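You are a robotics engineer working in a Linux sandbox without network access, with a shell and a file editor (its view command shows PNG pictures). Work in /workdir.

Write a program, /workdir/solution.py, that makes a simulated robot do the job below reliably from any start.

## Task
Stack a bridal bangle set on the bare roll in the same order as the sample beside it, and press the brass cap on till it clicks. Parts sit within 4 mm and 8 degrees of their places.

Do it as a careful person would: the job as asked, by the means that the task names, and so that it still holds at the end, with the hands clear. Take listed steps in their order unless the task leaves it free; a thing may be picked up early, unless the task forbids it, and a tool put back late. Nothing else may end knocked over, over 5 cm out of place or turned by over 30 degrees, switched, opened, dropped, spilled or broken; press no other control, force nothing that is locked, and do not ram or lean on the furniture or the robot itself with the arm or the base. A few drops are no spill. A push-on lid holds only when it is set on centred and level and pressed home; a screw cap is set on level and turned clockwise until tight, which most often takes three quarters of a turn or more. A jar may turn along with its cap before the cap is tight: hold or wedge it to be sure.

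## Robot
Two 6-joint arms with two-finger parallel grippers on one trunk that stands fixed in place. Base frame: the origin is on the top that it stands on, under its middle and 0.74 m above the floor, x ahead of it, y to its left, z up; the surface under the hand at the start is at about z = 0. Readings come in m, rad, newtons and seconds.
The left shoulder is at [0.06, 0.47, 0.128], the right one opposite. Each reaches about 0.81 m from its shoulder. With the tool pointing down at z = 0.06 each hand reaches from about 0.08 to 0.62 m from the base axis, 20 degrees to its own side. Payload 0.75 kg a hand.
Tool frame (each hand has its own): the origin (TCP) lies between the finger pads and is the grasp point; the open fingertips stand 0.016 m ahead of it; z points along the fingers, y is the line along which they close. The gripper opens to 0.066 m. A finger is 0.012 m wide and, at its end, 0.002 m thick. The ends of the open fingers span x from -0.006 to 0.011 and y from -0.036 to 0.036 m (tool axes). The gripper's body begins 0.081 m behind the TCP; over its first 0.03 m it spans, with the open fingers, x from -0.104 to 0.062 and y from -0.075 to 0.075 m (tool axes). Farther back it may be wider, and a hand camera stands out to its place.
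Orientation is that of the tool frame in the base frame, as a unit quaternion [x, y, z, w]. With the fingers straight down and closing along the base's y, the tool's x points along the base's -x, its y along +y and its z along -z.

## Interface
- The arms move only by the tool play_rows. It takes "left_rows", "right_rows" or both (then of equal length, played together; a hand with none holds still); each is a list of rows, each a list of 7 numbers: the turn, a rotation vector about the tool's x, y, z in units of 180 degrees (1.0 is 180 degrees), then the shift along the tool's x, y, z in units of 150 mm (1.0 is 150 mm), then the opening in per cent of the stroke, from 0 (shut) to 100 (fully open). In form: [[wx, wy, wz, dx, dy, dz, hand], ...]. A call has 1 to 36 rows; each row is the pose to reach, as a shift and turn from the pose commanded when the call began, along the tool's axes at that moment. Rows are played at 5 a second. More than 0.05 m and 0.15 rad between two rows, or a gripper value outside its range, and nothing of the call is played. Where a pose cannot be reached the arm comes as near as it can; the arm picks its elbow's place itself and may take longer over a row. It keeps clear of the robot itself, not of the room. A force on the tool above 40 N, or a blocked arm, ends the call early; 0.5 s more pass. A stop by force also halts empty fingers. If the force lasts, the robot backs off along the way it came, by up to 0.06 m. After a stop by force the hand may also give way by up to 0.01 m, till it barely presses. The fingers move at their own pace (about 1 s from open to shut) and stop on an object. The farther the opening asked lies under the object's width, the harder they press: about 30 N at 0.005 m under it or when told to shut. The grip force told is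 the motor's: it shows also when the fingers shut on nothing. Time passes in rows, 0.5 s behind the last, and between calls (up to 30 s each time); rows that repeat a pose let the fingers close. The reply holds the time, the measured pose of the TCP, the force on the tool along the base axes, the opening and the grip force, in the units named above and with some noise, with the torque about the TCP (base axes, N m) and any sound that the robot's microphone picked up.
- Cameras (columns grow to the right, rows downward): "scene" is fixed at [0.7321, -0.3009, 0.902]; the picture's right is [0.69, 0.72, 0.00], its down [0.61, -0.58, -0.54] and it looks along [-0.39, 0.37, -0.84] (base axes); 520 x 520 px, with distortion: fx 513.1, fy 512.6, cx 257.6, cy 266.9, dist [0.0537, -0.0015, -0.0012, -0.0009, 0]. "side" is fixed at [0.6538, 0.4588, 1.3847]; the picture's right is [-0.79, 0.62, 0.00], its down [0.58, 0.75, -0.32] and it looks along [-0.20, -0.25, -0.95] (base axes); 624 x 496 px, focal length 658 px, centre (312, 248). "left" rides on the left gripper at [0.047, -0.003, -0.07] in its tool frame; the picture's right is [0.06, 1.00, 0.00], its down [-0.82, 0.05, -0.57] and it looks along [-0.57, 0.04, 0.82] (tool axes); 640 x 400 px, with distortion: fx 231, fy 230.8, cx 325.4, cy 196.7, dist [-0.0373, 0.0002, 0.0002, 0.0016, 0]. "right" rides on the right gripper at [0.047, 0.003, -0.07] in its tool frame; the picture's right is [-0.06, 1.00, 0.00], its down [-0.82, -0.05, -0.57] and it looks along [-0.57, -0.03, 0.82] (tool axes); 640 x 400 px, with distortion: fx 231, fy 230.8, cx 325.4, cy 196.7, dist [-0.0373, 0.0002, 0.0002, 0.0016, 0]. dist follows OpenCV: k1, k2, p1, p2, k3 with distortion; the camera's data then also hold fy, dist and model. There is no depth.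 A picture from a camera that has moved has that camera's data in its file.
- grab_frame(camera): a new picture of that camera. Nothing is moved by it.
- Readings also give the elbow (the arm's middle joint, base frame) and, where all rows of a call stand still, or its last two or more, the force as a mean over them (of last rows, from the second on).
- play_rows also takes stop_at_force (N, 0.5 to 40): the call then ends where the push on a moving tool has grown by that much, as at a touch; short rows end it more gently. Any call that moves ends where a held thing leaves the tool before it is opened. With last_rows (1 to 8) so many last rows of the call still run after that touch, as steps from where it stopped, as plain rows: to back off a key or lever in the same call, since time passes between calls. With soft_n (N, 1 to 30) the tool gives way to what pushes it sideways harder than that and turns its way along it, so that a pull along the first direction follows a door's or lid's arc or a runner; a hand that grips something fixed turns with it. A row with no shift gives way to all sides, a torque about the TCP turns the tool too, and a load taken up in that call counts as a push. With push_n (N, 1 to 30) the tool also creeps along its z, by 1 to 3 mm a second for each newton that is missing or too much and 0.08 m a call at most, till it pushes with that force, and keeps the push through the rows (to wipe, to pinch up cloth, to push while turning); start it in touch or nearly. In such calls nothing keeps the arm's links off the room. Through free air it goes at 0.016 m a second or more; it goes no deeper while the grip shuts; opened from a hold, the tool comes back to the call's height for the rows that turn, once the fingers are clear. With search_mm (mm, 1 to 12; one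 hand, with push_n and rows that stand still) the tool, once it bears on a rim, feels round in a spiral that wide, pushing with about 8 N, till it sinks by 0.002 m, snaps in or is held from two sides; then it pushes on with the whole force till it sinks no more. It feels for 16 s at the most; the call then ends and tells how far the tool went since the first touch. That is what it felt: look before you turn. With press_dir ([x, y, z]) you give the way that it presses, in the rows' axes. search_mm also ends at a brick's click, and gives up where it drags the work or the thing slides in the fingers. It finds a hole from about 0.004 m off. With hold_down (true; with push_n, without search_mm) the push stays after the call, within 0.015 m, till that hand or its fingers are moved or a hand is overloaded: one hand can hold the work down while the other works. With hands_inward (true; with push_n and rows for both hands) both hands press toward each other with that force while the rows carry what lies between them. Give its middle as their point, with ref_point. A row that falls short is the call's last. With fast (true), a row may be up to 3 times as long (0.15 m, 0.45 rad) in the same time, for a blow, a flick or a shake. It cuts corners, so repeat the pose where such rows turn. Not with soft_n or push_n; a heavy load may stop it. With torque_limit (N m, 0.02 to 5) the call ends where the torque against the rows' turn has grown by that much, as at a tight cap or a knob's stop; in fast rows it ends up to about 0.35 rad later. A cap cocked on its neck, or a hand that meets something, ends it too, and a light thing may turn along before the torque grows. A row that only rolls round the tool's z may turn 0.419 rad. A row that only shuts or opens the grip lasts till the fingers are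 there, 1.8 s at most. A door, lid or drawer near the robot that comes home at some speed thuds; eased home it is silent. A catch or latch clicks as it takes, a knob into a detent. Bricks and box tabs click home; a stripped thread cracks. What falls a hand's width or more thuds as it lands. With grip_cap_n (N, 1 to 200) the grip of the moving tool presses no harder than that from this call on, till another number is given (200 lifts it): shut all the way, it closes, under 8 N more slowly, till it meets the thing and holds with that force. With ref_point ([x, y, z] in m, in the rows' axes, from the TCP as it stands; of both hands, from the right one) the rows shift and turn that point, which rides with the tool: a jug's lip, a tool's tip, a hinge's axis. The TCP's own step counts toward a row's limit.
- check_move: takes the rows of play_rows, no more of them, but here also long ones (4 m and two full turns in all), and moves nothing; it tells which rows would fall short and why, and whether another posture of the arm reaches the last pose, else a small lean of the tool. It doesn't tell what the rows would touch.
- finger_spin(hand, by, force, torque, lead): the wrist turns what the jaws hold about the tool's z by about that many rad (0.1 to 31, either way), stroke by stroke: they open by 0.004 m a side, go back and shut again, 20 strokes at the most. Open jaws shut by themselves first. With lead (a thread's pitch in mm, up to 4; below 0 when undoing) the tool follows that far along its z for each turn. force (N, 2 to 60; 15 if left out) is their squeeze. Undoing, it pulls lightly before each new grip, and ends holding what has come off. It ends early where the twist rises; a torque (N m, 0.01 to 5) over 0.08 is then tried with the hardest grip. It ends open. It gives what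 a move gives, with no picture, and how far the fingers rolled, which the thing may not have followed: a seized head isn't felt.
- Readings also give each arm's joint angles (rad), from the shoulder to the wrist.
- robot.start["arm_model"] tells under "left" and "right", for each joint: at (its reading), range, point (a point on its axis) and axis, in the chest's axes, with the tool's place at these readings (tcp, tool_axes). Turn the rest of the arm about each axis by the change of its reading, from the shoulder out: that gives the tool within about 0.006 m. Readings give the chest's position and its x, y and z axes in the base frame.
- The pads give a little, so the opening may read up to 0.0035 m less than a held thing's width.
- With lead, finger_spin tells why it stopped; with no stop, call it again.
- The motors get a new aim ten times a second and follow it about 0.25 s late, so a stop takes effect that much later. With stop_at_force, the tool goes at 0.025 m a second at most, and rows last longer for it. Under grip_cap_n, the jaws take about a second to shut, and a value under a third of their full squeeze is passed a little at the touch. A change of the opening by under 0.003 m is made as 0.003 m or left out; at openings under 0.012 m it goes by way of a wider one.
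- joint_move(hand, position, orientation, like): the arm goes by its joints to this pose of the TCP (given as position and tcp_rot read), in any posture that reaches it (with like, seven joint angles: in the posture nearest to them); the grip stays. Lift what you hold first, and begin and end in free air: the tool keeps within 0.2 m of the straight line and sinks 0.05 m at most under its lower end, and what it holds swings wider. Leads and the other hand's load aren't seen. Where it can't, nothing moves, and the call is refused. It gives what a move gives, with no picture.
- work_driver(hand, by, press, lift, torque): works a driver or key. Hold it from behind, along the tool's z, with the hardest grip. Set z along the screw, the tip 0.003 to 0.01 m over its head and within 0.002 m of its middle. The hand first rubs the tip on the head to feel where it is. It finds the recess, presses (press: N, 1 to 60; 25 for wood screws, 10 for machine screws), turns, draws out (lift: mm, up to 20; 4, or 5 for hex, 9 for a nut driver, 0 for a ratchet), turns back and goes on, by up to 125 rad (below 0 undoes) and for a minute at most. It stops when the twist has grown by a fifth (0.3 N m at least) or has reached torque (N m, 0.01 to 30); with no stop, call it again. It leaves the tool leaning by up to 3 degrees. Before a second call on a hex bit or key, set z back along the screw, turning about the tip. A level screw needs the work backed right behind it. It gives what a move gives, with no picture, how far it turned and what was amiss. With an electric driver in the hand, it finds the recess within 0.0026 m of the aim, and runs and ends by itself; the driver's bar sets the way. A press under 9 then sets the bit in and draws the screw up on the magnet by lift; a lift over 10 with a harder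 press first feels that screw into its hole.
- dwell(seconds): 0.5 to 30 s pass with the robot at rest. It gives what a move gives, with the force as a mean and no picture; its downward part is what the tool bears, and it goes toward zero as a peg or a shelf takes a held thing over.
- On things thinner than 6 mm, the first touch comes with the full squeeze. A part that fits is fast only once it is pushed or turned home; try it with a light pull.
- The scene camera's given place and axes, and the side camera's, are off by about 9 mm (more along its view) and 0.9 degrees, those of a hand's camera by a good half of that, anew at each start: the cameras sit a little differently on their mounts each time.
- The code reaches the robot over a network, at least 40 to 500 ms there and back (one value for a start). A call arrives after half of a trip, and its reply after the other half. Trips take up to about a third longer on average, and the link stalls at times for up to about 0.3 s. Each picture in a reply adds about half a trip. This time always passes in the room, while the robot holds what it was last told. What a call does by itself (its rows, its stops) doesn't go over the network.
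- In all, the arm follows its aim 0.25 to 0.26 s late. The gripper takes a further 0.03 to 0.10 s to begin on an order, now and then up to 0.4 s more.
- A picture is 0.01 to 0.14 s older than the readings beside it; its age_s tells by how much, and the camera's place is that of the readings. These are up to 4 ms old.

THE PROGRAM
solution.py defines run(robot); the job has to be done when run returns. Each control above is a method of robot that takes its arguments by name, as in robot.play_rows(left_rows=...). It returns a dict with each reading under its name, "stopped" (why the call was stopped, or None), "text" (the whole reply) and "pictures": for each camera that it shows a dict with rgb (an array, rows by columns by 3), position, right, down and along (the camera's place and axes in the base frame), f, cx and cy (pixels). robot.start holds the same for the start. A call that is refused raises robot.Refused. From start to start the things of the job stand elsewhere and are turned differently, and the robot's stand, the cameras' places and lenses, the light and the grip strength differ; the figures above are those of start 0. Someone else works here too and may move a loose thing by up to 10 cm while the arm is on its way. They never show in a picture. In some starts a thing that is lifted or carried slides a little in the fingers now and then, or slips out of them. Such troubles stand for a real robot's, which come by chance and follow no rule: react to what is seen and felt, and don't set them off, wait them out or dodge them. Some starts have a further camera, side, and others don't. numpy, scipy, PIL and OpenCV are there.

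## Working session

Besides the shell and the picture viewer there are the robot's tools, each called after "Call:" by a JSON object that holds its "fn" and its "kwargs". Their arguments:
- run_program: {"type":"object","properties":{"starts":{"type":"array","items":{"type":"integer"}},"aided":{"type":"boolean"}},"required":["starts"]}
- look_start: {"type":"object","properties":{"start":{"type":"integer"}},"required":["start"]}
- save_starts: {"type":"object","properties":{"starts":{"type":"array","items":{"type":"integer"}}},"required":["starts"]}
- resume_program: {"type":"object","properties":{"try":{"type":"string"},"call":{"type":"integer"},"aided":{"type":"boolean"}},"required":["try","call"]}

Start 0 reads:
clock: 0.0
left_position: [0.402, 0.3406, 0.2688]
left_tcp_rot: [0.001, 1.0, 0.003, -0.004]
left_wrist_force: [0.2, -0.5, -0.4]
left_torque: [0.0, 0.06, 0.01]
left_opening: 0.0661
left_finger_force: 0.0
left_joint angles: [0.363, 0.038, 0.0, 1.389, -0.002, 1.726, 0.36]
left_elbow: [0.1262, 0.445, 0.426]
right_position: [0.2872, -0.0423, 0.2666]
right_tcp_rot: [-0.001, 1.0, -0.006, -0.003]
right_wrist_force: [0.0, -0.3, -0.2]
right_torque: [0.02, 0.01, 0.0]
right_opening: 0.0661
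right_finger_force: 0.0
right_joint angles: [1.082, 0.564, 0.0, 0.609, 0.0, 1.983, 1.08]
right_elbow: [0.159, -0.2841, 0.3498]
chest position: [0.0001, 0.0001, 0.1281]
chest axes: [[1.0, -0.0002, 0.0], [0.0002, 1.0, 0.0], [0.0, 0.0, 1.0]]
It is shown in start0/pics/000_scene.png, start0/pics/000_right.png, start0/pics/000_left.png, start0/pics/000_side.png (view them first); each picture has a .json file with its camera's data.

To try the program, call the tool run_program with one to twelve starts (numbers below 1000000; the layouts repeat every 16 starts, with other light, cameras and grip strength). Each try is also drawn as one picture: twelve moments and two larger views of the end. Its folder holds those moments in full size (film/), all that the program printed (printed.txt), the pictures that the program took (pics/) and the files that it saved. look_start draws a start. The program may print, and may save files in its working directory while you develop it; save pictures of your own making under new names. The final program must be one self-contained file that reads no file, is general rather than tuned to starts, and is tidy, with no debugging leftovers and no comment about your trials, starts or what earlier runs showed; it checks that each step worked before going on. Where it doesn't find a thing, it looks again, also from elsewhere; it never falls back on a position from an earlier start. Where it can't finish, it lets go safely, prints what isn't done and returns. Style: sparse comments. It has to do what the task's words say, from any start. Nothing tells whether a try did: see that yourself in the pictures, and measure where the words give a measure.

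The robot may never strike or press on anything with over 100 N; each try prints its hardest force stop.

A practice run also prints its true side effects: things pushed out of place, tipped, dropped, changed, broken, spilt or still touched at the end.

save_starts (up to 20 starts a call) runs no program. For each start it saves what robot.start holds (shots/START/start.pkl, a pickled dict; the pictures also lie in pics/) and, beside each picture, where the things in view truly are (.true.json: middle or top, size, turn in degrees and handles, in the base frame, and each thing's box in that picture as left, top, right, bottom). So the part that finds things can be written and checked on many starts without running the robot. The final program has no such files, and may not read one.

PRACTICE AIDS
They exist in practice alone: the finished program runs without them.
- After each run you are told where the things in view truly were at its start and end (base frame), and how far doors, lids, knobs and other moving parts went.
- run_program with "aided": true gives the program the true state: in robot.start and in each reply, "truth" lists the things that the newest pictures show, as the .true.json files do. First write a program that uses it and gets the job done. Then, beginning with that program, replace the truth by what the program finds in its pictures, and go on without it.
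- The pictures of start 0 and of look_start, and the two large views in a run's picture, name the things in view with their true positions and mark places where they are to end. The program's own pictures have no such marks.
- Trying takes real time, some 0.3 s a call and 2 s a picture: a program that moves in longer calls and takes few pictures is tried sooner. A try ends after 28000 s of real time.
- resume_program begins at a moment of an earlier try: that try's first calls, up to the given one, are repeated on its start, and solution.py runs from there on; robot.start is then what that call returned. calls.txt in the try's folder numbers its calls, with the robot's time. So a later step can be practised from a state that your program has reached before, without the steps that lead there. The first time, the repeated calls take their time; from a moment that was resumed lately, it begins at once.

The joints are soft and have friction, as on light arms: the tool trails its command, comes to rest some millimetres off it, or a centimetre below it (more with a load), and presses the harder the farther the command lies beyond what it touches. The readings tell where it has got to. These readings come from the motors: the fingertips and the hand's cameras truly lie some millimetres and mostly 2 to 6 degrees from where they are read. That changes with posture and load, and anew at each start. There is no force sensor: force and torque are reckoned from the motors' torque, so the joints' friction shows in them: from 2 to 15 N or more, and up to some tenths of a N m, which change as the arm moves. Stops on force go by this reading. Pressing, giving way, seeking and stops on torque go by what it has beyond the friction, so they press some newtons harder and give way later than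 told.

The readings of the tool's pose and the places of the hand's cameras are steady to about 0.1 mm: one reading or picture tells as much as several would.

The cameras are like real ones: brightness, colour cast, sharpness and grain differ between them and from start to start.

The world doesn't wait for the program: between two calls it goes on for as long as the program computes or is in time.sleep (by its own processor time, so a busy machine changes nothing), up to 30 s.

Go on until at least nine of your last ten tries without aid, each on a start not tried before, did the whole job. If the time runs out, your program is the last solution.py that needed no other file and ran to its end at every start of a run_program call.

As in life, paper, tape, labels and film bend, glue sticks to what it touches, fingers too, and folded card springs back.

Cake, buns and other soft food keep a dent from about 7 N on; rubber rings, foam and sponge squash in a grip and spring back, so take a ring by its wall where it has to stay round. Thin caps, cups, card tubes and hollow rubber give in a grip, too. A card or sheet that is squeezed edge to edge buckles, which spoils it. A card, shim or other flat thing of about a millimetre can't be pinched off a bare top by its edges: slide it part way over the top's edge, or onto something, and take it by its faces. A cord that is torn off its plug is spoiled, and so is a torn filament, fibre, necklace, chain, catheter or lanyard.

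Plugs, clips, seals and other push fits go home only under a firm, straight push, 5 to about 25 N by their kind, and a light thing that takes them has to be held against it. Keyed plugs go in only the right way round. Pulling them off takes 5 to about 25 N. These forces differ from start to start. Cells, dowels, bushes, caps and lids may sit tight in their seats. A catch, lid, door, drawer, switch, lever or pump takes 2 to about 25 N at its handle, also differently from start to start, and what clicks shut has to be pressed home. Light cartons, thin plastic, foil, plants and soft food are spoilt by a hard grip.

```bash
cd /workdir; ls -laR . | head -50; cat start0/pics/*.json; nproc; free -g
```

```text
.:
total 16
drwxr-xr-x  4 agent agent 4096 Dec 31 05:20 .
drwxr-xr-x 22 root  root  4096 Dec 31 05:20 ..
drwxr-xr-x  2 agent agent 4096 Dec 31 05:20 pics
drwxr-xr-x  3 agent agent 4096 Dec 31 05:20 start0

./pics:
total 8
drwxr-xr-x 2 agent agent 4096 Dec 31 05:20 .
drwxr-xr-x 4 agent agent 4096 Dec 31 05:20 ..

./start0:
total 12
drwxr-xr-x 3 agent agent 4096 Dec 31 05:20 .
drwxr-xr-x 4 agent agent 4096 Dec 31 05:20 ..
drwxr-xr-x 2 agent agent 4096 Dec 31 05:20 pics

./start0/pics:
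total 1624
drwxr-xr-x 2 agent agent   4096 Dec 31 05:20 .
drwxr-xr-x 3 agent agent   4096 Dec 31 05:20 ..
-rw-r--r-- 1 agent agent    276 Jan  1  1970 000_left.json
-rw-r--r-- 1 agent agent 367895 Jan  1  1970 000_left.png
-rw-r--r-- 1 agent agent    277 Jan  1  1970 000_right.json
-rw-r--r-- 1 agent agent 360209 Jan  1  1970 000_right.png
-rw-r--r-- 1 agent agent    277 Jan  1  1970 000_scene.json
-rw-r--r-- 1 agent agent 435442 Jan  1  1970 000_scene.png
-rw-r--r-- 1 agent agent    196 Jan  1  1970 000_side.json
-rw-r--r-- 1 agent agent 468399 Jan  1  1970 000_side.png
{"position": [0.3555, 0.3379, 0.3388], "right": [-0.0588, 0.9983, 0.0067], "down": [0.8214, 0.0446, 0.5686], "along": [0.5673, 0.0389, -0.8226], "f": 231.0, "cx": 325.4, "cy": 196.7, "fy": 230.8, "dist": [-0.0373, 0.0002, 0.0002, 0.0016, 0], "model": "radial", "age_s": 0.094}{"position": [0.2397, -0.039, 0.3364], "right": [0.0573, 0.9982, -0.0119], "down": [0.8197, -0.0403, 0.5714], "along": [0.5699, -0.0426, -0.8205], "f": 231.0, "cx": 325.4, "cy": 196.7, "fy": 230.8, "dist": [-0.0373, 0.0002, 0.0002, 0.0016, 0], "model": "radial", "age_s": 0.11}{"position": [0.7321, -0.3009, 0.902], "right": [0.6902, 0.7237, 0.0], "down": [0.6102, -0.5819, -0.5376], "along": [-0.3891, 0.3711, -0.8432], "f": 513.1, "cx": 257.6, "cy": 266.9, "fy": 512.6, "dist": [0.0537, -0.0015, -0.0012, -0.0009, 0], "model": "radial", "age_s": 0.107}{"position": [0.6538, 0.4588, 1.3847], "right": [-0.7884, 0.6152, 0.0], "down": [0.583, 0.747, -0.3195], "along": [-0.1966, -0.2519, -0.9476], "f": 657.5, "cx": 312.0, "cy": 248.0, "age_s": 0.109}2
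               total        used        free      shared  buff/cache   available
Mem:               3           0           3           0           0           3
Swap:              0           0           0
```

View /workdir/start0/pics/000_scene.png

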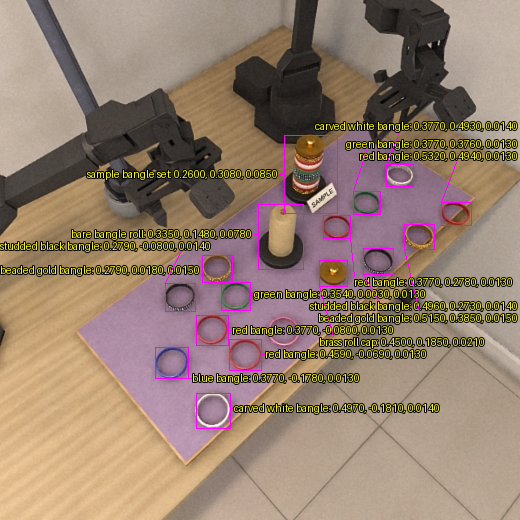

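View /workdir/start0/pics/000_right.png

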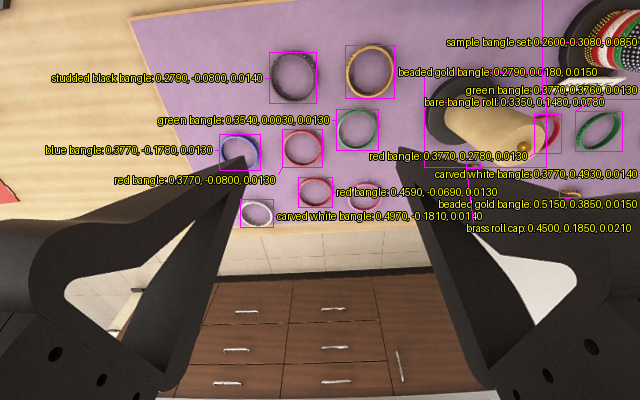

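View /workdir/start0/pics/000_left.png

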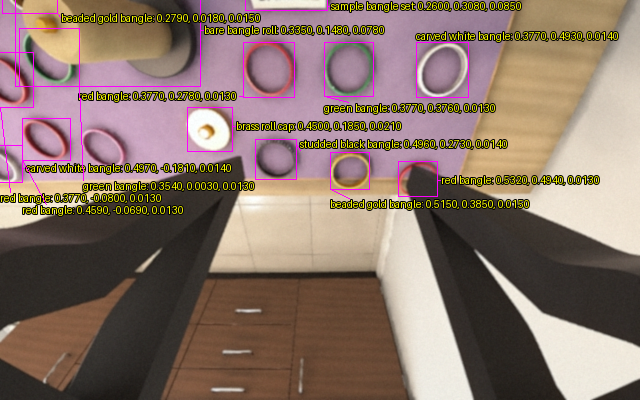

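View /workdir/start0/pics/000_side.png

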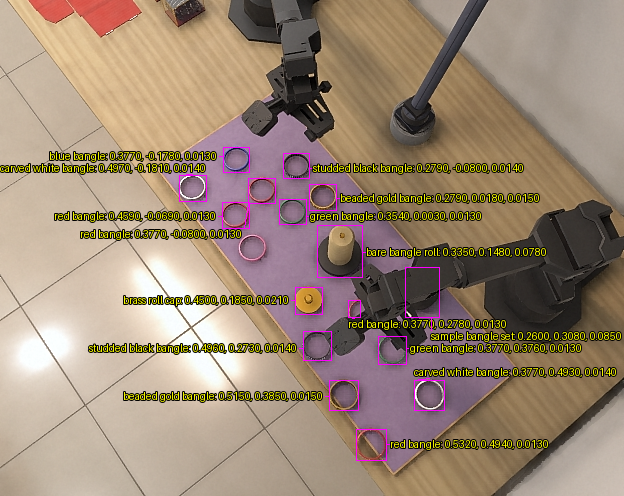

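Call:
{"fn": "save_starts", "kwargs": {"starts": [0,1,2,3,4,5,6,7,8,9,10,11,12,13,14,15]}}

```text
shots/0: start.pkl, pics/000_scene.true.json, pics/000_right.true.json, pics/000_left.true.json, pics/000_side.true.json
shots/1: start.pkl, pics/000_scene.true.json, pics/000_right.true.json, pics/000_left.true.json, pics/000_side.true.json
shots/2: start.pkl, pics/000_scene.true.json, pics/000_right.true.json, pics/000_left.true.json, pics/000_side.true.json
shots/3: start.pkl, pics/000_scene.true.json, pics/000_right.true.json, pics/000_left.true.json, pics/000_side.true.json
shots/4: start.pkl, pics/000_scene.true.json, pics/000_right.true.json, pics/000_left.true.json, pics/000_side.true.json
shots/5: start.pkl, pics/000_scene.true.json, pics/000_right.true.json, pics/000_left.true.json, pics/000_side.true.json
shots/6: start.pkl, pics/000_scene.true.json, pics/000_right.true.json, pics/000_left.true.json, pics/000_side.true.json
shots/7: start.pkl, pics/000_scene.true.json, pics/000_right.true.json, pics/000_left.true.json, pics/000_side.true.json
shots/8: start.pkl, pics/000_scene.true.json, pics/000_right.true.json, pics/000_left.true.json, pics/000_side.true.json
shots/9: start.pkl, pics/000_scene.true.json, pics/000_right.true.json, pics/000_left.true.json, pics/000_side.true.json
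shots/10: start.pkl, pics/000_scene.true.json, pics/000_right.true.json, pics/000_left.true.json, pics/000_side.true.json
shots/11: start.pkl, pics/000_scene.true.json, pics/000_right.true.json, pics/000_left.true.json, pics/000_side.true.json
shots/12: start.pkl, pics/000_scene.true.json, pics/000_right.true.json, pics/000_left.true.json, pics/000_side.true.json
shots/13: start.pkl, pics/000_scene.true.json, pics/000_right.true.json, pics/000_left.true.json, pics/000_side.true.json
shots/14: start.pkl, pics/000_scene.true.json, pics/000_right.true.json, pics/000_left.true.json, pics/000_side.true.json
shots/15: start.pkl, pics/000_scene.true.json, pics/000_right.true.json, pics/000_left.true.json, pics/000_side.true.json
```

```bash
cd /workdir; ls -R shots | head -40; cat shots/0/pics/*scene.true.json; python3 -c "import cv2,scipy,numpy,sys;print(cv2.__version__,scipy.__version__,numpy.__version__,sys.version)"; pip list 2>/dev/null
```

```text
shots:
0
1
10
11
12
13
14
15
2
3
4
5
6
7
8
9

shots/0:
pics
start.pkl

shots/0/pics:
000_left.json
000_left.png
000_left.true.json
000_right.json
000_right.png
000_right.true.json
000_scene.json
000_scene.png
000_scene.true.json
000_side.json
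000_side.png
000_side.true.json

shots/1:
pics
start.pkl

{"time_s": 0.0, "things": [{"name": "bare bangle roll", "centre": [0.335, 0.148, 0.078], "size": [0.096, 0.096, 0.138], "yaw": 90.0, "tilt": 0, "foot_top_z": [0.009, 0.147], "box": [258, 204, 303, 269]}, {"name": "beaded gold bangle", "centre": [0.279, 0.018, 0.015], "size": [0.06, 0.059, 0.012], "yaw": 90.0, "tilt": 0, "foot_top_z": [0.009, 0.021], "box": [202, 255, 232, 282]}, {"name": "red bangle", "centre": [0.532, 0.494, 0.013], "size": [0.06, 0.059, 0.008], "yaw": 98.0, "tilt": 0, "foot_top_z": [0.009, 0.017], "box": [441, 202, 471, 225]}, {"name": "carved white bangle", "centre": [0.497, -0.181, 0.014], "size": [0.06, 0.059, 0.01], "yaw": 125.0, "tilt": 0, "foot_top_z": [0.009, 0.019], "box": [196, 393, 230, 428]}, {"name": "red bangle", "centre": [0.377, 0.278, 0.013], "size": [0.06, 0.059, 0.008], "yaw": 90.0, "tilt": 0, "foot_top_z": [0.009, 0.017], "box": [323, 215, 350, 238]}, {"name": "green bangle", "centre": [0.354, 0.003, 0.013], "size": [0.06, 0.059, 0.008], "yaw": 175.0, "tilt": 0, "foot_top_z": [0.009, 0.017], "box": [221, 282, 250, 310]}, {"name": "studded black bangle", "centre": [0.496, 0.273, 0.014], "size": [0.06, 0.059, 0.01], "yaw": 3.0, "tilt": 0, "foot_top_z": [0.009, 0.019], "box": [363, 248, 393, 274]}, {"name": "studded black bangle", "centre": [0.279, -0.08, 0.014], "size": [0.06, 0.059, 0.01], "yaw": 90.0, "tilt": 0, "foot_top_z": [0.009, 0.019], "box": [165, 283, 195, 311]}, {"name": "green bangle", "centre": [0.377, 0.376, 0.013], "size": [0.06, 0.059, 0.008], "yaw": 90.0, "tilt": 0, "foot_top_z": [0.009, 0.017], "box": [353, 191, 380, 214]}, {"name": "red bangle", "centre": [0.377, -0.08, 0.013], "size": [0.06, 0.059, 0.008], "yaw": 90.0, "tilt": 0, "foot_top_z": [0.009, 0.017],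 "box": [196, 315, 228, 345]}, {"name": "carved white bangle", "centre": [0.377, 0.493, 0.014], "size": [0.06, 0.059, 0.01], "yaw": -61.0, "tilt": 0, "foot_top_z": [0.009, 0.019], "box": [386, 164, 413, 186]}, {"name": "red bangle", "centre": [0.459, -0.069, 0.013], "size": [0.06, 0.059, 0.008], "yaw": -164.0, "tilt": 0, "foot_top_z": [0.009, 0.017], "box": [229, 339, 261, 370]}, {"name": "beaded gold bangle", "centre": [0.515, 0.385, 0.015], "size": [0.06, 0.059, 0.012], "yaw": -13.0, "tilt": 0, "foot_top_z": [0.009, 0.021], "box": [404, 224, 434, 249]}, {"name": "brass roll cap", "centre": [0.45, 0.185, 0.021], "size": [0.057, 0.055, 0.023], "yaw": -95.0, "tilt": 0, "foot_top_z": [0.009, 0.032], "box": [319, 260, 347, 286]}, {"name": "sample bangle set", "centre": [0.26, 0.308, 0.085], "size": [0.096, 0.112, 0.152], "yaw": 90.0, "tilt": 0, "foot_top_z": [0.009, 0.162], "box": [284, 135, 337, 213]}, {"name": "blue bangle", "centre": [0.377, -0.178, 0.013], "size": [0.06, 0.059, 0.008], "yaw": 90.0, "tilt": 0, "foot_top_z": [0.009, 0.017], "box": [155, 347, 188, 378]}]}4.12.0 1.16.1 2.3.5 3.13.15 (main, Aug  5 2026, 12:25:43) [GCC 15.3.0]
```

```bash
cd /workdir; cat > dump.py <<'E'
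import json,glob,pickle,sys
for s in range(16):
    th={}
    for f in glob.glob(f'shots/{s}/pics/*.true.json'):
        d=json.load(open(f))
        for t in d['things']:
            th[(t['name'],tuple(t['centre']))]=t
        ks=set(d)-{'things','time_s'}
        if ks: print(ks)
    st=pickle.load(open(f'shots/{s}/start.pkl','rb'))
    print('==',s,st['left_position'],st['right_position'],st['chest position'],list(st['pictures']))
    for k in sorted(th):
        t=th[k]; print('  ',t['name'],t['centre'],t['size'],t['yaw'],t['foot_top_z'],{a:b for a,b in t.items() if a not in('name','centre','size','yaw','foot_top_z','box','tilt')} or '')
E
python3 dump.py > dump.txt; head -110 dump.txt; python3 -c "
import pickle
st=pickle.load(open('shots/0/start.pkl','rb'))
for k,v in st.items():
    if k!='pictures': print(k,':',v)
print({k:(v if k!='rgb' else v.shape) for k,v in st['pictures']['left'].items()})
"
```

```text
== 0 [0.402, 0.3406, 0.2688] [0.2872, -0.0423, 0.2666] [0.0001, 0.0001, 0.1281] ['scene', 'right', 'left', 'side']
   bare bangle roll [0.335, 0.148, 0.078] [0.096, 0.096, 0.138] 90.0 [0.009, 0.147] 
   beaded gold bangle [0.279, 0.018, 0.015] [0.06, 0.059, 0.012] 90.0 [0.009, 0.021] 
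   beaded gold bangle [0.515, 0.385, 0.015] [0.06, 0.059, 0.012] -13.0 [0.009, 0.021] 
   blue bangle [0.377, -0.178, 0.013] [0.06, 0.059, 0.008] 90.0 [0.009, 0.017] 
   brass roll cap [0.45, 0.185, 0.021] [0.057, 0.055, 0.023] -95.0 [0.009, 0.032] 
   carved white bangle [0.377, 0.493, 0.014] [0.06, 0.059, 0.01] -61.0 [0.009, 0.019] 
   carved white bangle [0.497, -0.181, 0.014] [0.06, 0.059, 0.01] 125.0 [0.009, 0.019] 
   green bangle [0.354, 0.003, 0.013] [0.06, 0.059, 0.008] 175.0 [0.009, 0.017] 
   green bangle [0.377, 0.376, 0.013] [0.06, 0.059, 0.008] 90.0 [0.009, 0.017] 
   red bangle [0.377, -0.08, 0.013] [0.06, 0.059, 0.008] 90.0 [0.009, 0.017] 
   red bangle [0.377, 0.278, 0.013] [0.06, 0.059, 0.008] 90.0 [0.009, 0.017] 
   red bangle [0.459, -0.069, 0.013] [0.06, 0.059, 0.008] -164.0 [0.009, 0.017] 
   red bangle [0.532, 0.494, 0.013] [0.06, 0.059, 0.008] 98.0 [0.009, 0.017] 
   sample bangle set [0.26, 0.308, 0.085] [0.096, 0.112, 0.152] 90.0 [0.009, 0.162] 
   studded black bangle [0.279, -0.08, 0.014] [0.06, 0.059, 0.01] 90.0 [0.009, 0.019] 
   studded black bangle [0.496, 0.273, 0.014] [0.06, 0.059, 0.01] 3.0 [0.009, 0.019] 
== 1 [0.2723, 0.1003, 0.302] [0.2674, -0.1127, 0.3033] [-0.0001, 0.0, 0.1281] ['scene', 'right', 'left', 'side']
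   bare bangle roll [0.316, 0.024, 0.078] [0.096, 0.096, 0.138] 168.0 [0.009, 0.147] 
   beaded gold bangle [0.259, -0.088, 0.015] [0.06, 0.059, 0.012] 88.0 [0.009, 0.021] 
   beaded gold bangle [0.531, 0.287, 0.014] [0.06, 0.059, 0.012] 165.0 [-0.002, 0.03] 
   brass roll cap [0.479, 0.04, 0.021] [0.057, 0.055, 0.023] -7.0 [0.009, 0.032] 
   carved white bangle [0.407, 0.461, 0.013] [0.06, 0.059, 0.01] -42.0 [-0.003, 0.03] 
   carved white bangle [0.491, -0.291, 0.014] [0.06, 0.059, 0.01] -47.0 [0.009, 0.019] 
   green bangle [0.357, -0.091, 0.013] [0.06, 0.059, 0.008] 88.0 [0.009, 0.017] 
   green bangle [0.368, 0.267, 0.013] [0.06, 0.059, 0.008] 88.0 [0.009, 0.017] 
   purple work board [0.349, 0.039, 0.005] [0.84, 0.34, 0.009] 88.0 [0.0, 0.009] 
   red bangle [0.364, -0.192, 0.013] [0.06, 0.059, 0.008] 167.0 [0.009, 0.017] 
   red bangle [0.365, 0.169, 0.013] [0.06, 0.059, 0.008] 88.0 [0.009, 0.017] 
   red bangle [0.452, -0.192, 0.013] [0.06, 0.059, 0.008] 88.0 [0.009, 0.017] 
   red bangle [0.535, 0.368, 0.012] [0.06, 0.059, 0.008] -2.0 [0.0, 0.023] 
   sample bangle set [0.249, 0.202, 0.085] [0.096, 0.112, 0.152] 88.0 [0.009, 0.162] 
   studded black bangle [0.256, -0.186, 0.014] [0.06, 0.059, 0.01] 88.0 [0.009, 0.019] 
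   studded black bangle [0.466, 0.128, 0.014] [0.06, 0.059, 0.01] -87.0 [0.009, 0.019] 
== 2 [0.3431, 0.0909, 0.2663] [0.2922, -0.201, 0.301] [-0.0001, 0.0001, 0.1281] ['scene', 'right', 'left', 'side']
   bare bangle roll [0.32, -0.023, 0.078] [0.096, 0.096, 0.138] 89.0 [0.009, 0.147] 
   beaded gold bangle [0.27, -0.114, 0.015] [0.06, 0.059, 0.012] -88.0 [0.009, 0.021] 
   beaded gold bangle [0.509, 0.223, 0.015] [0.06, 0.059, 0.012] -95.0 [0.009, 0.021] 
   brass roll cap [0.442, -0.058, 0.021] [0.057, 0.055, 0.023] 168.0 [0.009, 0.032] 
   carved white bangle [0.368, 0.335, 0.014] [0.06, 0.059, 0.01] 36.0 [0.009, 0.019] 
   carved white bangle [0.511, -0.378, 0.014] [0.06, 0.059, 0.01] -131.0 [0.009, 0.019] 
   green bangle [0.359, -0.154, 0.013] [0.06, 0.059, 0.008] 89.0 [0.009, 0.017] 
   green bangle [0.361, 0.229, 0.013] [0.06, 0.059, 0.008] 70.0 [0.009, 0.017] 
   purple work board [0.35, -0.024, 0.005] [0.84, 0.34, 0.009] 89.0 [0.0, 0.009] 
   red bangle [0.357, -0.252, 0.013] [0.06, 0.059, 0.008] 89.0 [0.009, 0.017] 
   red bangle [0.365, 0.106, 0.013] [0.06, 0.059, 0.008] 89.0 [0.009, 0.017] 
   red bangle [0.513, -0.257, 0.013] [0.06, 0.059, 0.008] -42.0 [0.009, 0.017] 
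   red bangle [0.53, 0.309, 0.013] [0.06, 0.059, 0.008] -102.0 [-0.001, 0.026] 
   sample bangle set [0.249, 0.139, 0.085] [0.096, 0.112, 0.152] 89.0 [0.009, 0.162] 
   studded black bangle [0.277, -0.332, 0.014] [0.06, 0.059, 0.01] -82.0 [0.009, 0.019] 
   studded black bangle [0.532, 0.067, 0.012] [0.06, 0.059, 0.01] -114.0 [-0.002, 0.026] 
== 3 [0.2972, 0.1937, 0.2686] [0.2872, -0.0417, 0.266] [-0.0, -0.0001, 0.1281] ['scene', 'right', 'left', 'side']
   bare bangle roll [0.31, 0.118, 0.078] [0.096, 0.096, 0.138] 90.0 [0.009, 0.147] 
   beaded gold bangle [0.227, -0.024, 0.015] [0.06, 0.059, 0.012] -65.0 [0.009, 0.021] 
   beaded gold bangle [0.473, 0.335, 0.015] [0.06, 0.059, 0.012] -169.0 [0.009, 0.021] 
   brass roll cap [0.412, 0.103, 0.021] [0.057, 0.055, 0.023] -90.0 [0.009, 0.032] 
   carved white bangle [0.368, 0.529, 0.014] [0.06, 0.059, 0.01] -20.0 [0.009, 0.019] 
   carved white bangle [0.492, -0.29, 0.013] [0.06, 0.059, 0.01] 36.0 [0.0, 0.026] 
   green bangle [0.361, -0.008, 0.013] [0.06, 0.059, 0.008] -95.0 [0.009, 0.017] 
   green bangle [0.369, 0.328, 0.013] [0.06, 0.059, 0.008] 80.0 [0.009, 0.017] 
   purple work board [0.34, 0.118, 0.005] [0.84, 0.34, 0.009] 90.0 [0.0, 0.009] 
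   red bangle [0.352, -0.11, 0.013] [0.06, 0.059, 0.008] 90.0 [0.009, 0.017] 
   red bangle [0.352, 0.248, 0.013] [0.06, 0.059, 0.008] 90.0 [0.009, 0.017] 
   red bangle [0.435, 0.425, 0.013] [0.06, 0.059, 0.008] 143.0 [0.009, 0.017] 
   red bangle [0.45, -0.11, 0.013] [0.06, 0.059, 0.008] 90.0 [0.009, 0.017] 
   sample bangle set [0.235, 0.278, 0.085] [0.096, 0.112, 0.152] 90.0 [0.009, 0.162] 
   studded black bangle [0.254, -0.11, 0.014] [0.06, 0.059, 0.01] 90.0 [0.009, 0.019] 
   studded black bangle [0.439, 0.229, 0.014] [0.06, 0.059, 0.01] 87.0 [0.009, 0.019] 
== 4 [0.2662, 0.1158, 0.3024] [0.3404, -0.0992, 0.2678] [-0.0, -0.0001, 0.128] ['scene', 'right', 'left', 'side']
   bare bangle roll [0.315, 0.029, 0.078] [0.096, 0.096, 0.138] 85.0 [0.009, 0.147] 
   beaded gold bangle [0.221, -0.073, 0.015] [0.06, 0.059, 0.012] 158.0 [0.009, 0.021] 
   beaded gold bangle [0.51, 0.312, 0.014] [0.06, 0.059, 0.012] -161.0 [-0.002, 0.03] 
   brass roll cap [0.46, 0.003, 0.021] [0.057, 0.055, 0.023] -91.0 [0.009, 0.032] 
   carved white bangle [0.349, 0.382, 0.014] [0.06, 0.059, 0.01] 89.0 [0.009, 0.019] 
   carved white bangle [0.5, -0.328, 0.012] [0.06, 0.059, 0.01] 117.0 [-0.003, 0.027] 
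   green bangle [0.34, -0.074, 0.013] [0.06, 0.059, 0.008] 89.0 [0.009, 0.017] 
   green bangle [0.347, 0.284, 0.013] [0.06, 0.059, 0.008] 89.0 [0.009, 0.017] 
   pink bangle [0.438, -0.076, 0.013] [0.06, 0.059, 0.008] 89.0 [0.009, 0.017] 
   red bangle [0.331, -0.18, 0.013] [0.06, 0.059, 0.008] -89.0 [0.009, 0.017] 
   red bangle [0.345, 0.186, 0.013] [0.06, 0.059, 0.008] 89.0 [0.009, 0.017] 
   red bangle [0.441, 0.418, 0.013] [0.06, 0.059, 0.008] 101.0 [0.009, 0.017] 
   red bangle [0.472, -0.159, 0.013] [0.06, 0.059, 0.008] 169.0 [0.009, 0.017] 
   sample bangle set [0.229, 0.219, 0.085] [0.096, 0.112, 0.152] 89.0 [0.009, 0.162] 
   studded black bangle [0.249, -0.2, 0.014] [0.06, 0.059, 0.01] -169.0 [0.009, 0.019] 
   studded black bangle [0.444, 0.224, 0.014] [0.06, 0.059, 0.01] -160.0 [0.009, 0.019] 
== 5 [0.3087, 0.1741, 0.2684] [0.3359, -0.1139, 0.2676] [-0.0, -0.0001, 0.1281] ['scene', 'right', 'left', 'side']
   bare bangle roll [0.315, 0.108, 0.078] [0.096, 0.096, 0.138] 90.0 [0.009, 0.147] 
   beaded gold bangle [0.238, -0.055, 0.015] [0.06, 0.059, 0.012] -115.0 [0.009, 0.021] 
   beaded gold bangle [0.486, 0.316, 0.015] [0.06, 0.059, 0.012] 56.0 [0.009, 0.021] 
   brass roll cap [0.506, 0.091, 0.021] [0.057, 0.055, 0.023] 17.0 [0.009, 0.032] 
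   carved white bangle [0.344, 0.455, 0.014] [0.06, 0.059, 0.01] -135.0 [0.009, 0.019] 
   carved white bangle [0.504, -0.209, 0.014] [0.06, 0.059, 0.01] 111.0 [0.009, 0.019] 
   green bangle [0.357, -0.022, 0.013] [0.06, 0.059, 0.008] 90.0 [0.009, 0.017] 
   green bangle [0.362, 0.365, 0.013] [0.06, 0.059, 0.008] 86.0 [0.009, 0.017] 
   purple work board [0.345, 0.108, 0.005] [0.84, 0.34, 0.009] 90.0 [0.0, 0.009] 
   red bangle [0.357, -0.12, 0.013] [0.06, 0.059, 0.008] 90.0 [0.009, 0.017] 
   red bangle [0.357, 0.238, 0.013] [0.06, 0.059, 0.008] 90.0 [0.009, 0.017] 
   red bangle [0.441, -0.106, 0.013] [0.06, 0.059, 0.008] -75.0 [0.009, 0.017] 
   red bangle [0.506, 0.421, 0.013] [0.06, 0.059, 0.008] -33.0 [0.009, 0.017] 
   sample bangle set [0.24, 0.269, 0.085] [0.096, 0.112, 0.152] 90.0 [0.009, 0.162] 
   studded black bangle [0.252, -0.174, 0.014] [0.06, 0.059, 0.01] 107.0 [0.009, 0.019] 
   studded black bangle [0.482, 0.204, 0.014] [0.06, 0.059, 0.01] 162.0 [0.009, 0.019] 
== 6 [0.328, 0.1349, 0.2684] [0.2711, -0.1026, 0.2995] [0.0, 0.0, 0.1281] ['scene', 'right', 'left', 'side']
   bare bangle roll [0.322, 0.071, 0.078] [0.096, 0.096, 0.138] 74.0 [0.009, 0.147] 
   beaded gold bangle [0.272, -0.033, 0.015] [0.06, 0.059, 0.012] 81.0 [0.009, 0.021] 
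   beaded gold bangle [0.497, 0.308, 0.015] [0.06, 0.059, 0.012] -64.0 [0.009, 0.021] 
   brass roll cap [0.459, 0.054, 0.021] [0.057, 0.055, 0.023] -92.0 [0.009, 0.032] 
   carved white bangle [0.366, 0.382, 0.014] [0.06, 0.059, 0.01] -99.0 [0.009, 0.019] 
   carved white bangle [0.455, -0.359, 0.014] [0.06, 0.059, 0.01] 54.0 [0.009, 0.019] 
   green bangle [0.361, -0.072, 0.013] [0.06, 0.059, 0.008] 88.0 [0.009, 0.017] 
stopped : None
text : clock: 0.0
left_position: [0.402, 0.3406, 0.2688]
left_tcp_rot: [0.001, 1.0, 0.003, -0.004]
left_wrist_force: [0.2, -0.5, -0.4]
left_torque: [0.0, 0.06, 0.01]
left_opening: 0.0661
left_finger_force: 0.0
left_joint angles: [0.363, 0.038, 0.0, 1.389, -0.002, 1.726, 0.36]
left_elbow: [0.1262, 0.445, 0.426]
right_position: [0.2872, -0.0423, 0.2666]
right_tcp_rot: [-0.001, 1.0, -0.006, -0.003]
right_wrist_force: [0.0, -0.3, -0.2]
right_torque: [0.02, 0.01, 0.0]
right_opening: 0.0661
right_finger_force: 0.0
right_joint angles: [1.082, 0.564, 0.0, 0.609, 0.0, 1.983, 1.08]
right_elbow: [0.159, -0.2841, 0.3498]
chest position: [0.0001, 0.0001, 0.1281]
chest axes: [[1.0, -0.0002, 0.0], [0.0002, 1.0, 0.0], [0.0, 0.0, 1.0]]
clock : 0.0
left_position : [0.402, 0.3406, 0.2688]
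left_tcp_rot : [0.001, 1.0, 0.003, -0.004]
left_wrist_force : [0.2, -0.5, -0.4]
left_torque : [0.0, 0.06, 0.01]
left_opening : 0.0661
left_finger_force : 0.0
left_joint angles : [0.363, 0.038, 0.0, 1.389, -0.002, 1.726, 0.36]
left_elbow : [0.1262, 0.445, 0.426]
right_position : [0.2872, -0.0423, 0.2666]
right_tcp_rot : [-0.001, 1.0, -0.006, -0.003]
right_wrist_force : [0.0, -0.3, -0.2]
right_torque : [0.02, 0.01, 0.0]
right_opening : 0.0661
right_finger_force : 0.0
right_joint angles : [1.082, 0.564, 0.0, 0.609, 0.0, 1.983, 1.08]
right_elbow : [0.159, -0.2841, 0.3498]
chest position : [0.0001, 0.0001, 0.1281]
chest axes : [[1.0, -0.0002, 0.0], [0.0002, 1.0, 0.0], [0.0, 0.0, 1.0]]
arm_model : {'left': {'at': [0.3625, 0.03787, 0.0, 1.38946, -0.00192, 1.72596, 0.36006], 'range': [[-3.05433, 3.05433], [-1.81514, 1.22173], [0.0, 0.0], [0.03491, 3.10669], [-3.05433, 3.05433], [-1.8326, 2.19911], [-3.05433, 3.05433]], 'point': [[0.06, 0.47, -0.048], [0.06, 0.47, 0.0], [0.06, 0.47, 0.0], [0.1263, 0.4449, 0.2976], [0.3113, 0.3747, 0.3262], [0.4039, 0.3396, 0.3405], [0.4028, 0.3402, 0.2358]], 'axis': [[0.0, 0.0, -1.0], [0.3545, 0.935, 0.0], [0.0, 0.0, 0.0], [0.3545, 0.935, 0.0], [-0.9254, 0.3509, -0.1431], [0.3543, 0.9351, 0.002], [0.0102, -0.0059, 0.9999]], 'slides': [False, False, False, False, False, False, False], 'tcp': [0.4019, 0.3408, 0.1408], 'tool_axes': [[-1.0, 0.0012, 0.0094], [0.0013, 1.0, 0.0059], [-0.0094, 0.0059, -0.9999]]}, 'right': {'at': [1.08263, 0.56339, 0.0, 0.6086, 0.00052, 1.98339, 1.08018], 'range': [[-3.05433, 3.05433], [-1.81514, 1.22173], [0.0, 0.0], [0.03491, 3.10669], [-3.05433, 3.05433], [-1.8326, 2.19911], [-3.05433, 3.05433]], 'point': [[0.06, -0.47, -0.048], [0.06, -0.47, 0.0], [0.06, -0.47, 0.0], [0.1587, -0.284, 0.2219], [0.2452, -0.1212, 0.2995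], [0.2884, -0.0399, 0.3384], [0.2877, -0.0411, 0.2336]], 'axis': [[0.0, 0.0, 1.0], [-0.8832, 0.469, 0.0], [0.0, 0.0, 0.0], [-0.8832, 0.469, 0.0], [0.4322, 0.8139, 0.3884], [-0.8833, 0.4688, 0.0005], [-0.0068, -0.0119, -0.9999]], 'slides': [False, False, False, False, False, False, False], 'tcp': [0.2871, -0.0422, 0.1386], 'tool_axes': [[-1.0, -0.0018, 0.006], [-0.0019, 0.9999, -0.0119], [-0.006, -0.0119, -0.9999]]}}
{'position': array([0.3555, 0.3379, 0.3388]), 'right': array([-0.0588,  0.9983,  0.0067]), 'down': array([0.8214, 0.0446, 0.5686]), 'along': array([ 0.5673,  0.0389, -0.8226]), 'f': 231.0, 'cx': 325.4, 'cy': 196.7, 'fy': 230.8, 'dist': array([-0.0373,  0.0002,  0.0002,  0.0016,  0.    ]), 'model': 'radial', 'age_s': 0.094, 'rgb': (400, 640, 3)}
```

```bash
cd /workdir; mkdir -p v; python3 -c "
import cv2,numpy as np
for n in range(2):
  ims=[cv2.resize(cv2.imread(f'shots/{s}/pics/000_scene.png'),(480,480)) for s in range(8*n,8*n+8)]
  cv2.imwrite(f'v/sc{n}.png',np.vstack([np.hstack(ims[:4]),np.hstack(ims[4:])]))
for s in range(16): print([cv2.imread(f'shots/{s}/pics/000_{c}.png').shape for c in ['scene','side','left']])
"
```

```text
[(520, 520, 3), (496, 624, 3), (400, 640, 3)]
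[(520, 520, 3), (496, 624, 3), (400, 640, 3)]
[(520, 520, 3), (496, 624, 3), (400, 640, 3)]
[(520, 520, 3), (496, 624, 3), (400, 640, 3)]
[(520, 520, 3), (496, 624, 3), (400, 640, 3)]
[(520, 520, 3), (496, 624, 3), (400, 640, 3)]
[(520, 520, 3), (496, 624, 3), (400, 640, 3)]
[(520, 520, 3), (496, 624, 3), (400, 640, 3)]
[(520, 520, 3), (496, 624, 3), (400, 640, 3)]
[(520, 520, 3), (496, 624, 3), (400, 640, 3)]
[(520, 520, 3), (496, 624, 3), (400, 640, 3)]
[(520, 520, 3), (496, 624, 3), (400, 640, 3)]
[(520, 520, 3), (496, 624, 3), (400, 640, 3)]
[(520, 520, 3), (496, 624, 3), (400, 640, 3)]
[(520, 520, 3), (496, 624, 3), (400, 640, 3)]
[(520, 520, 3), (496, 624, 3), (400, 640, 3)]
```

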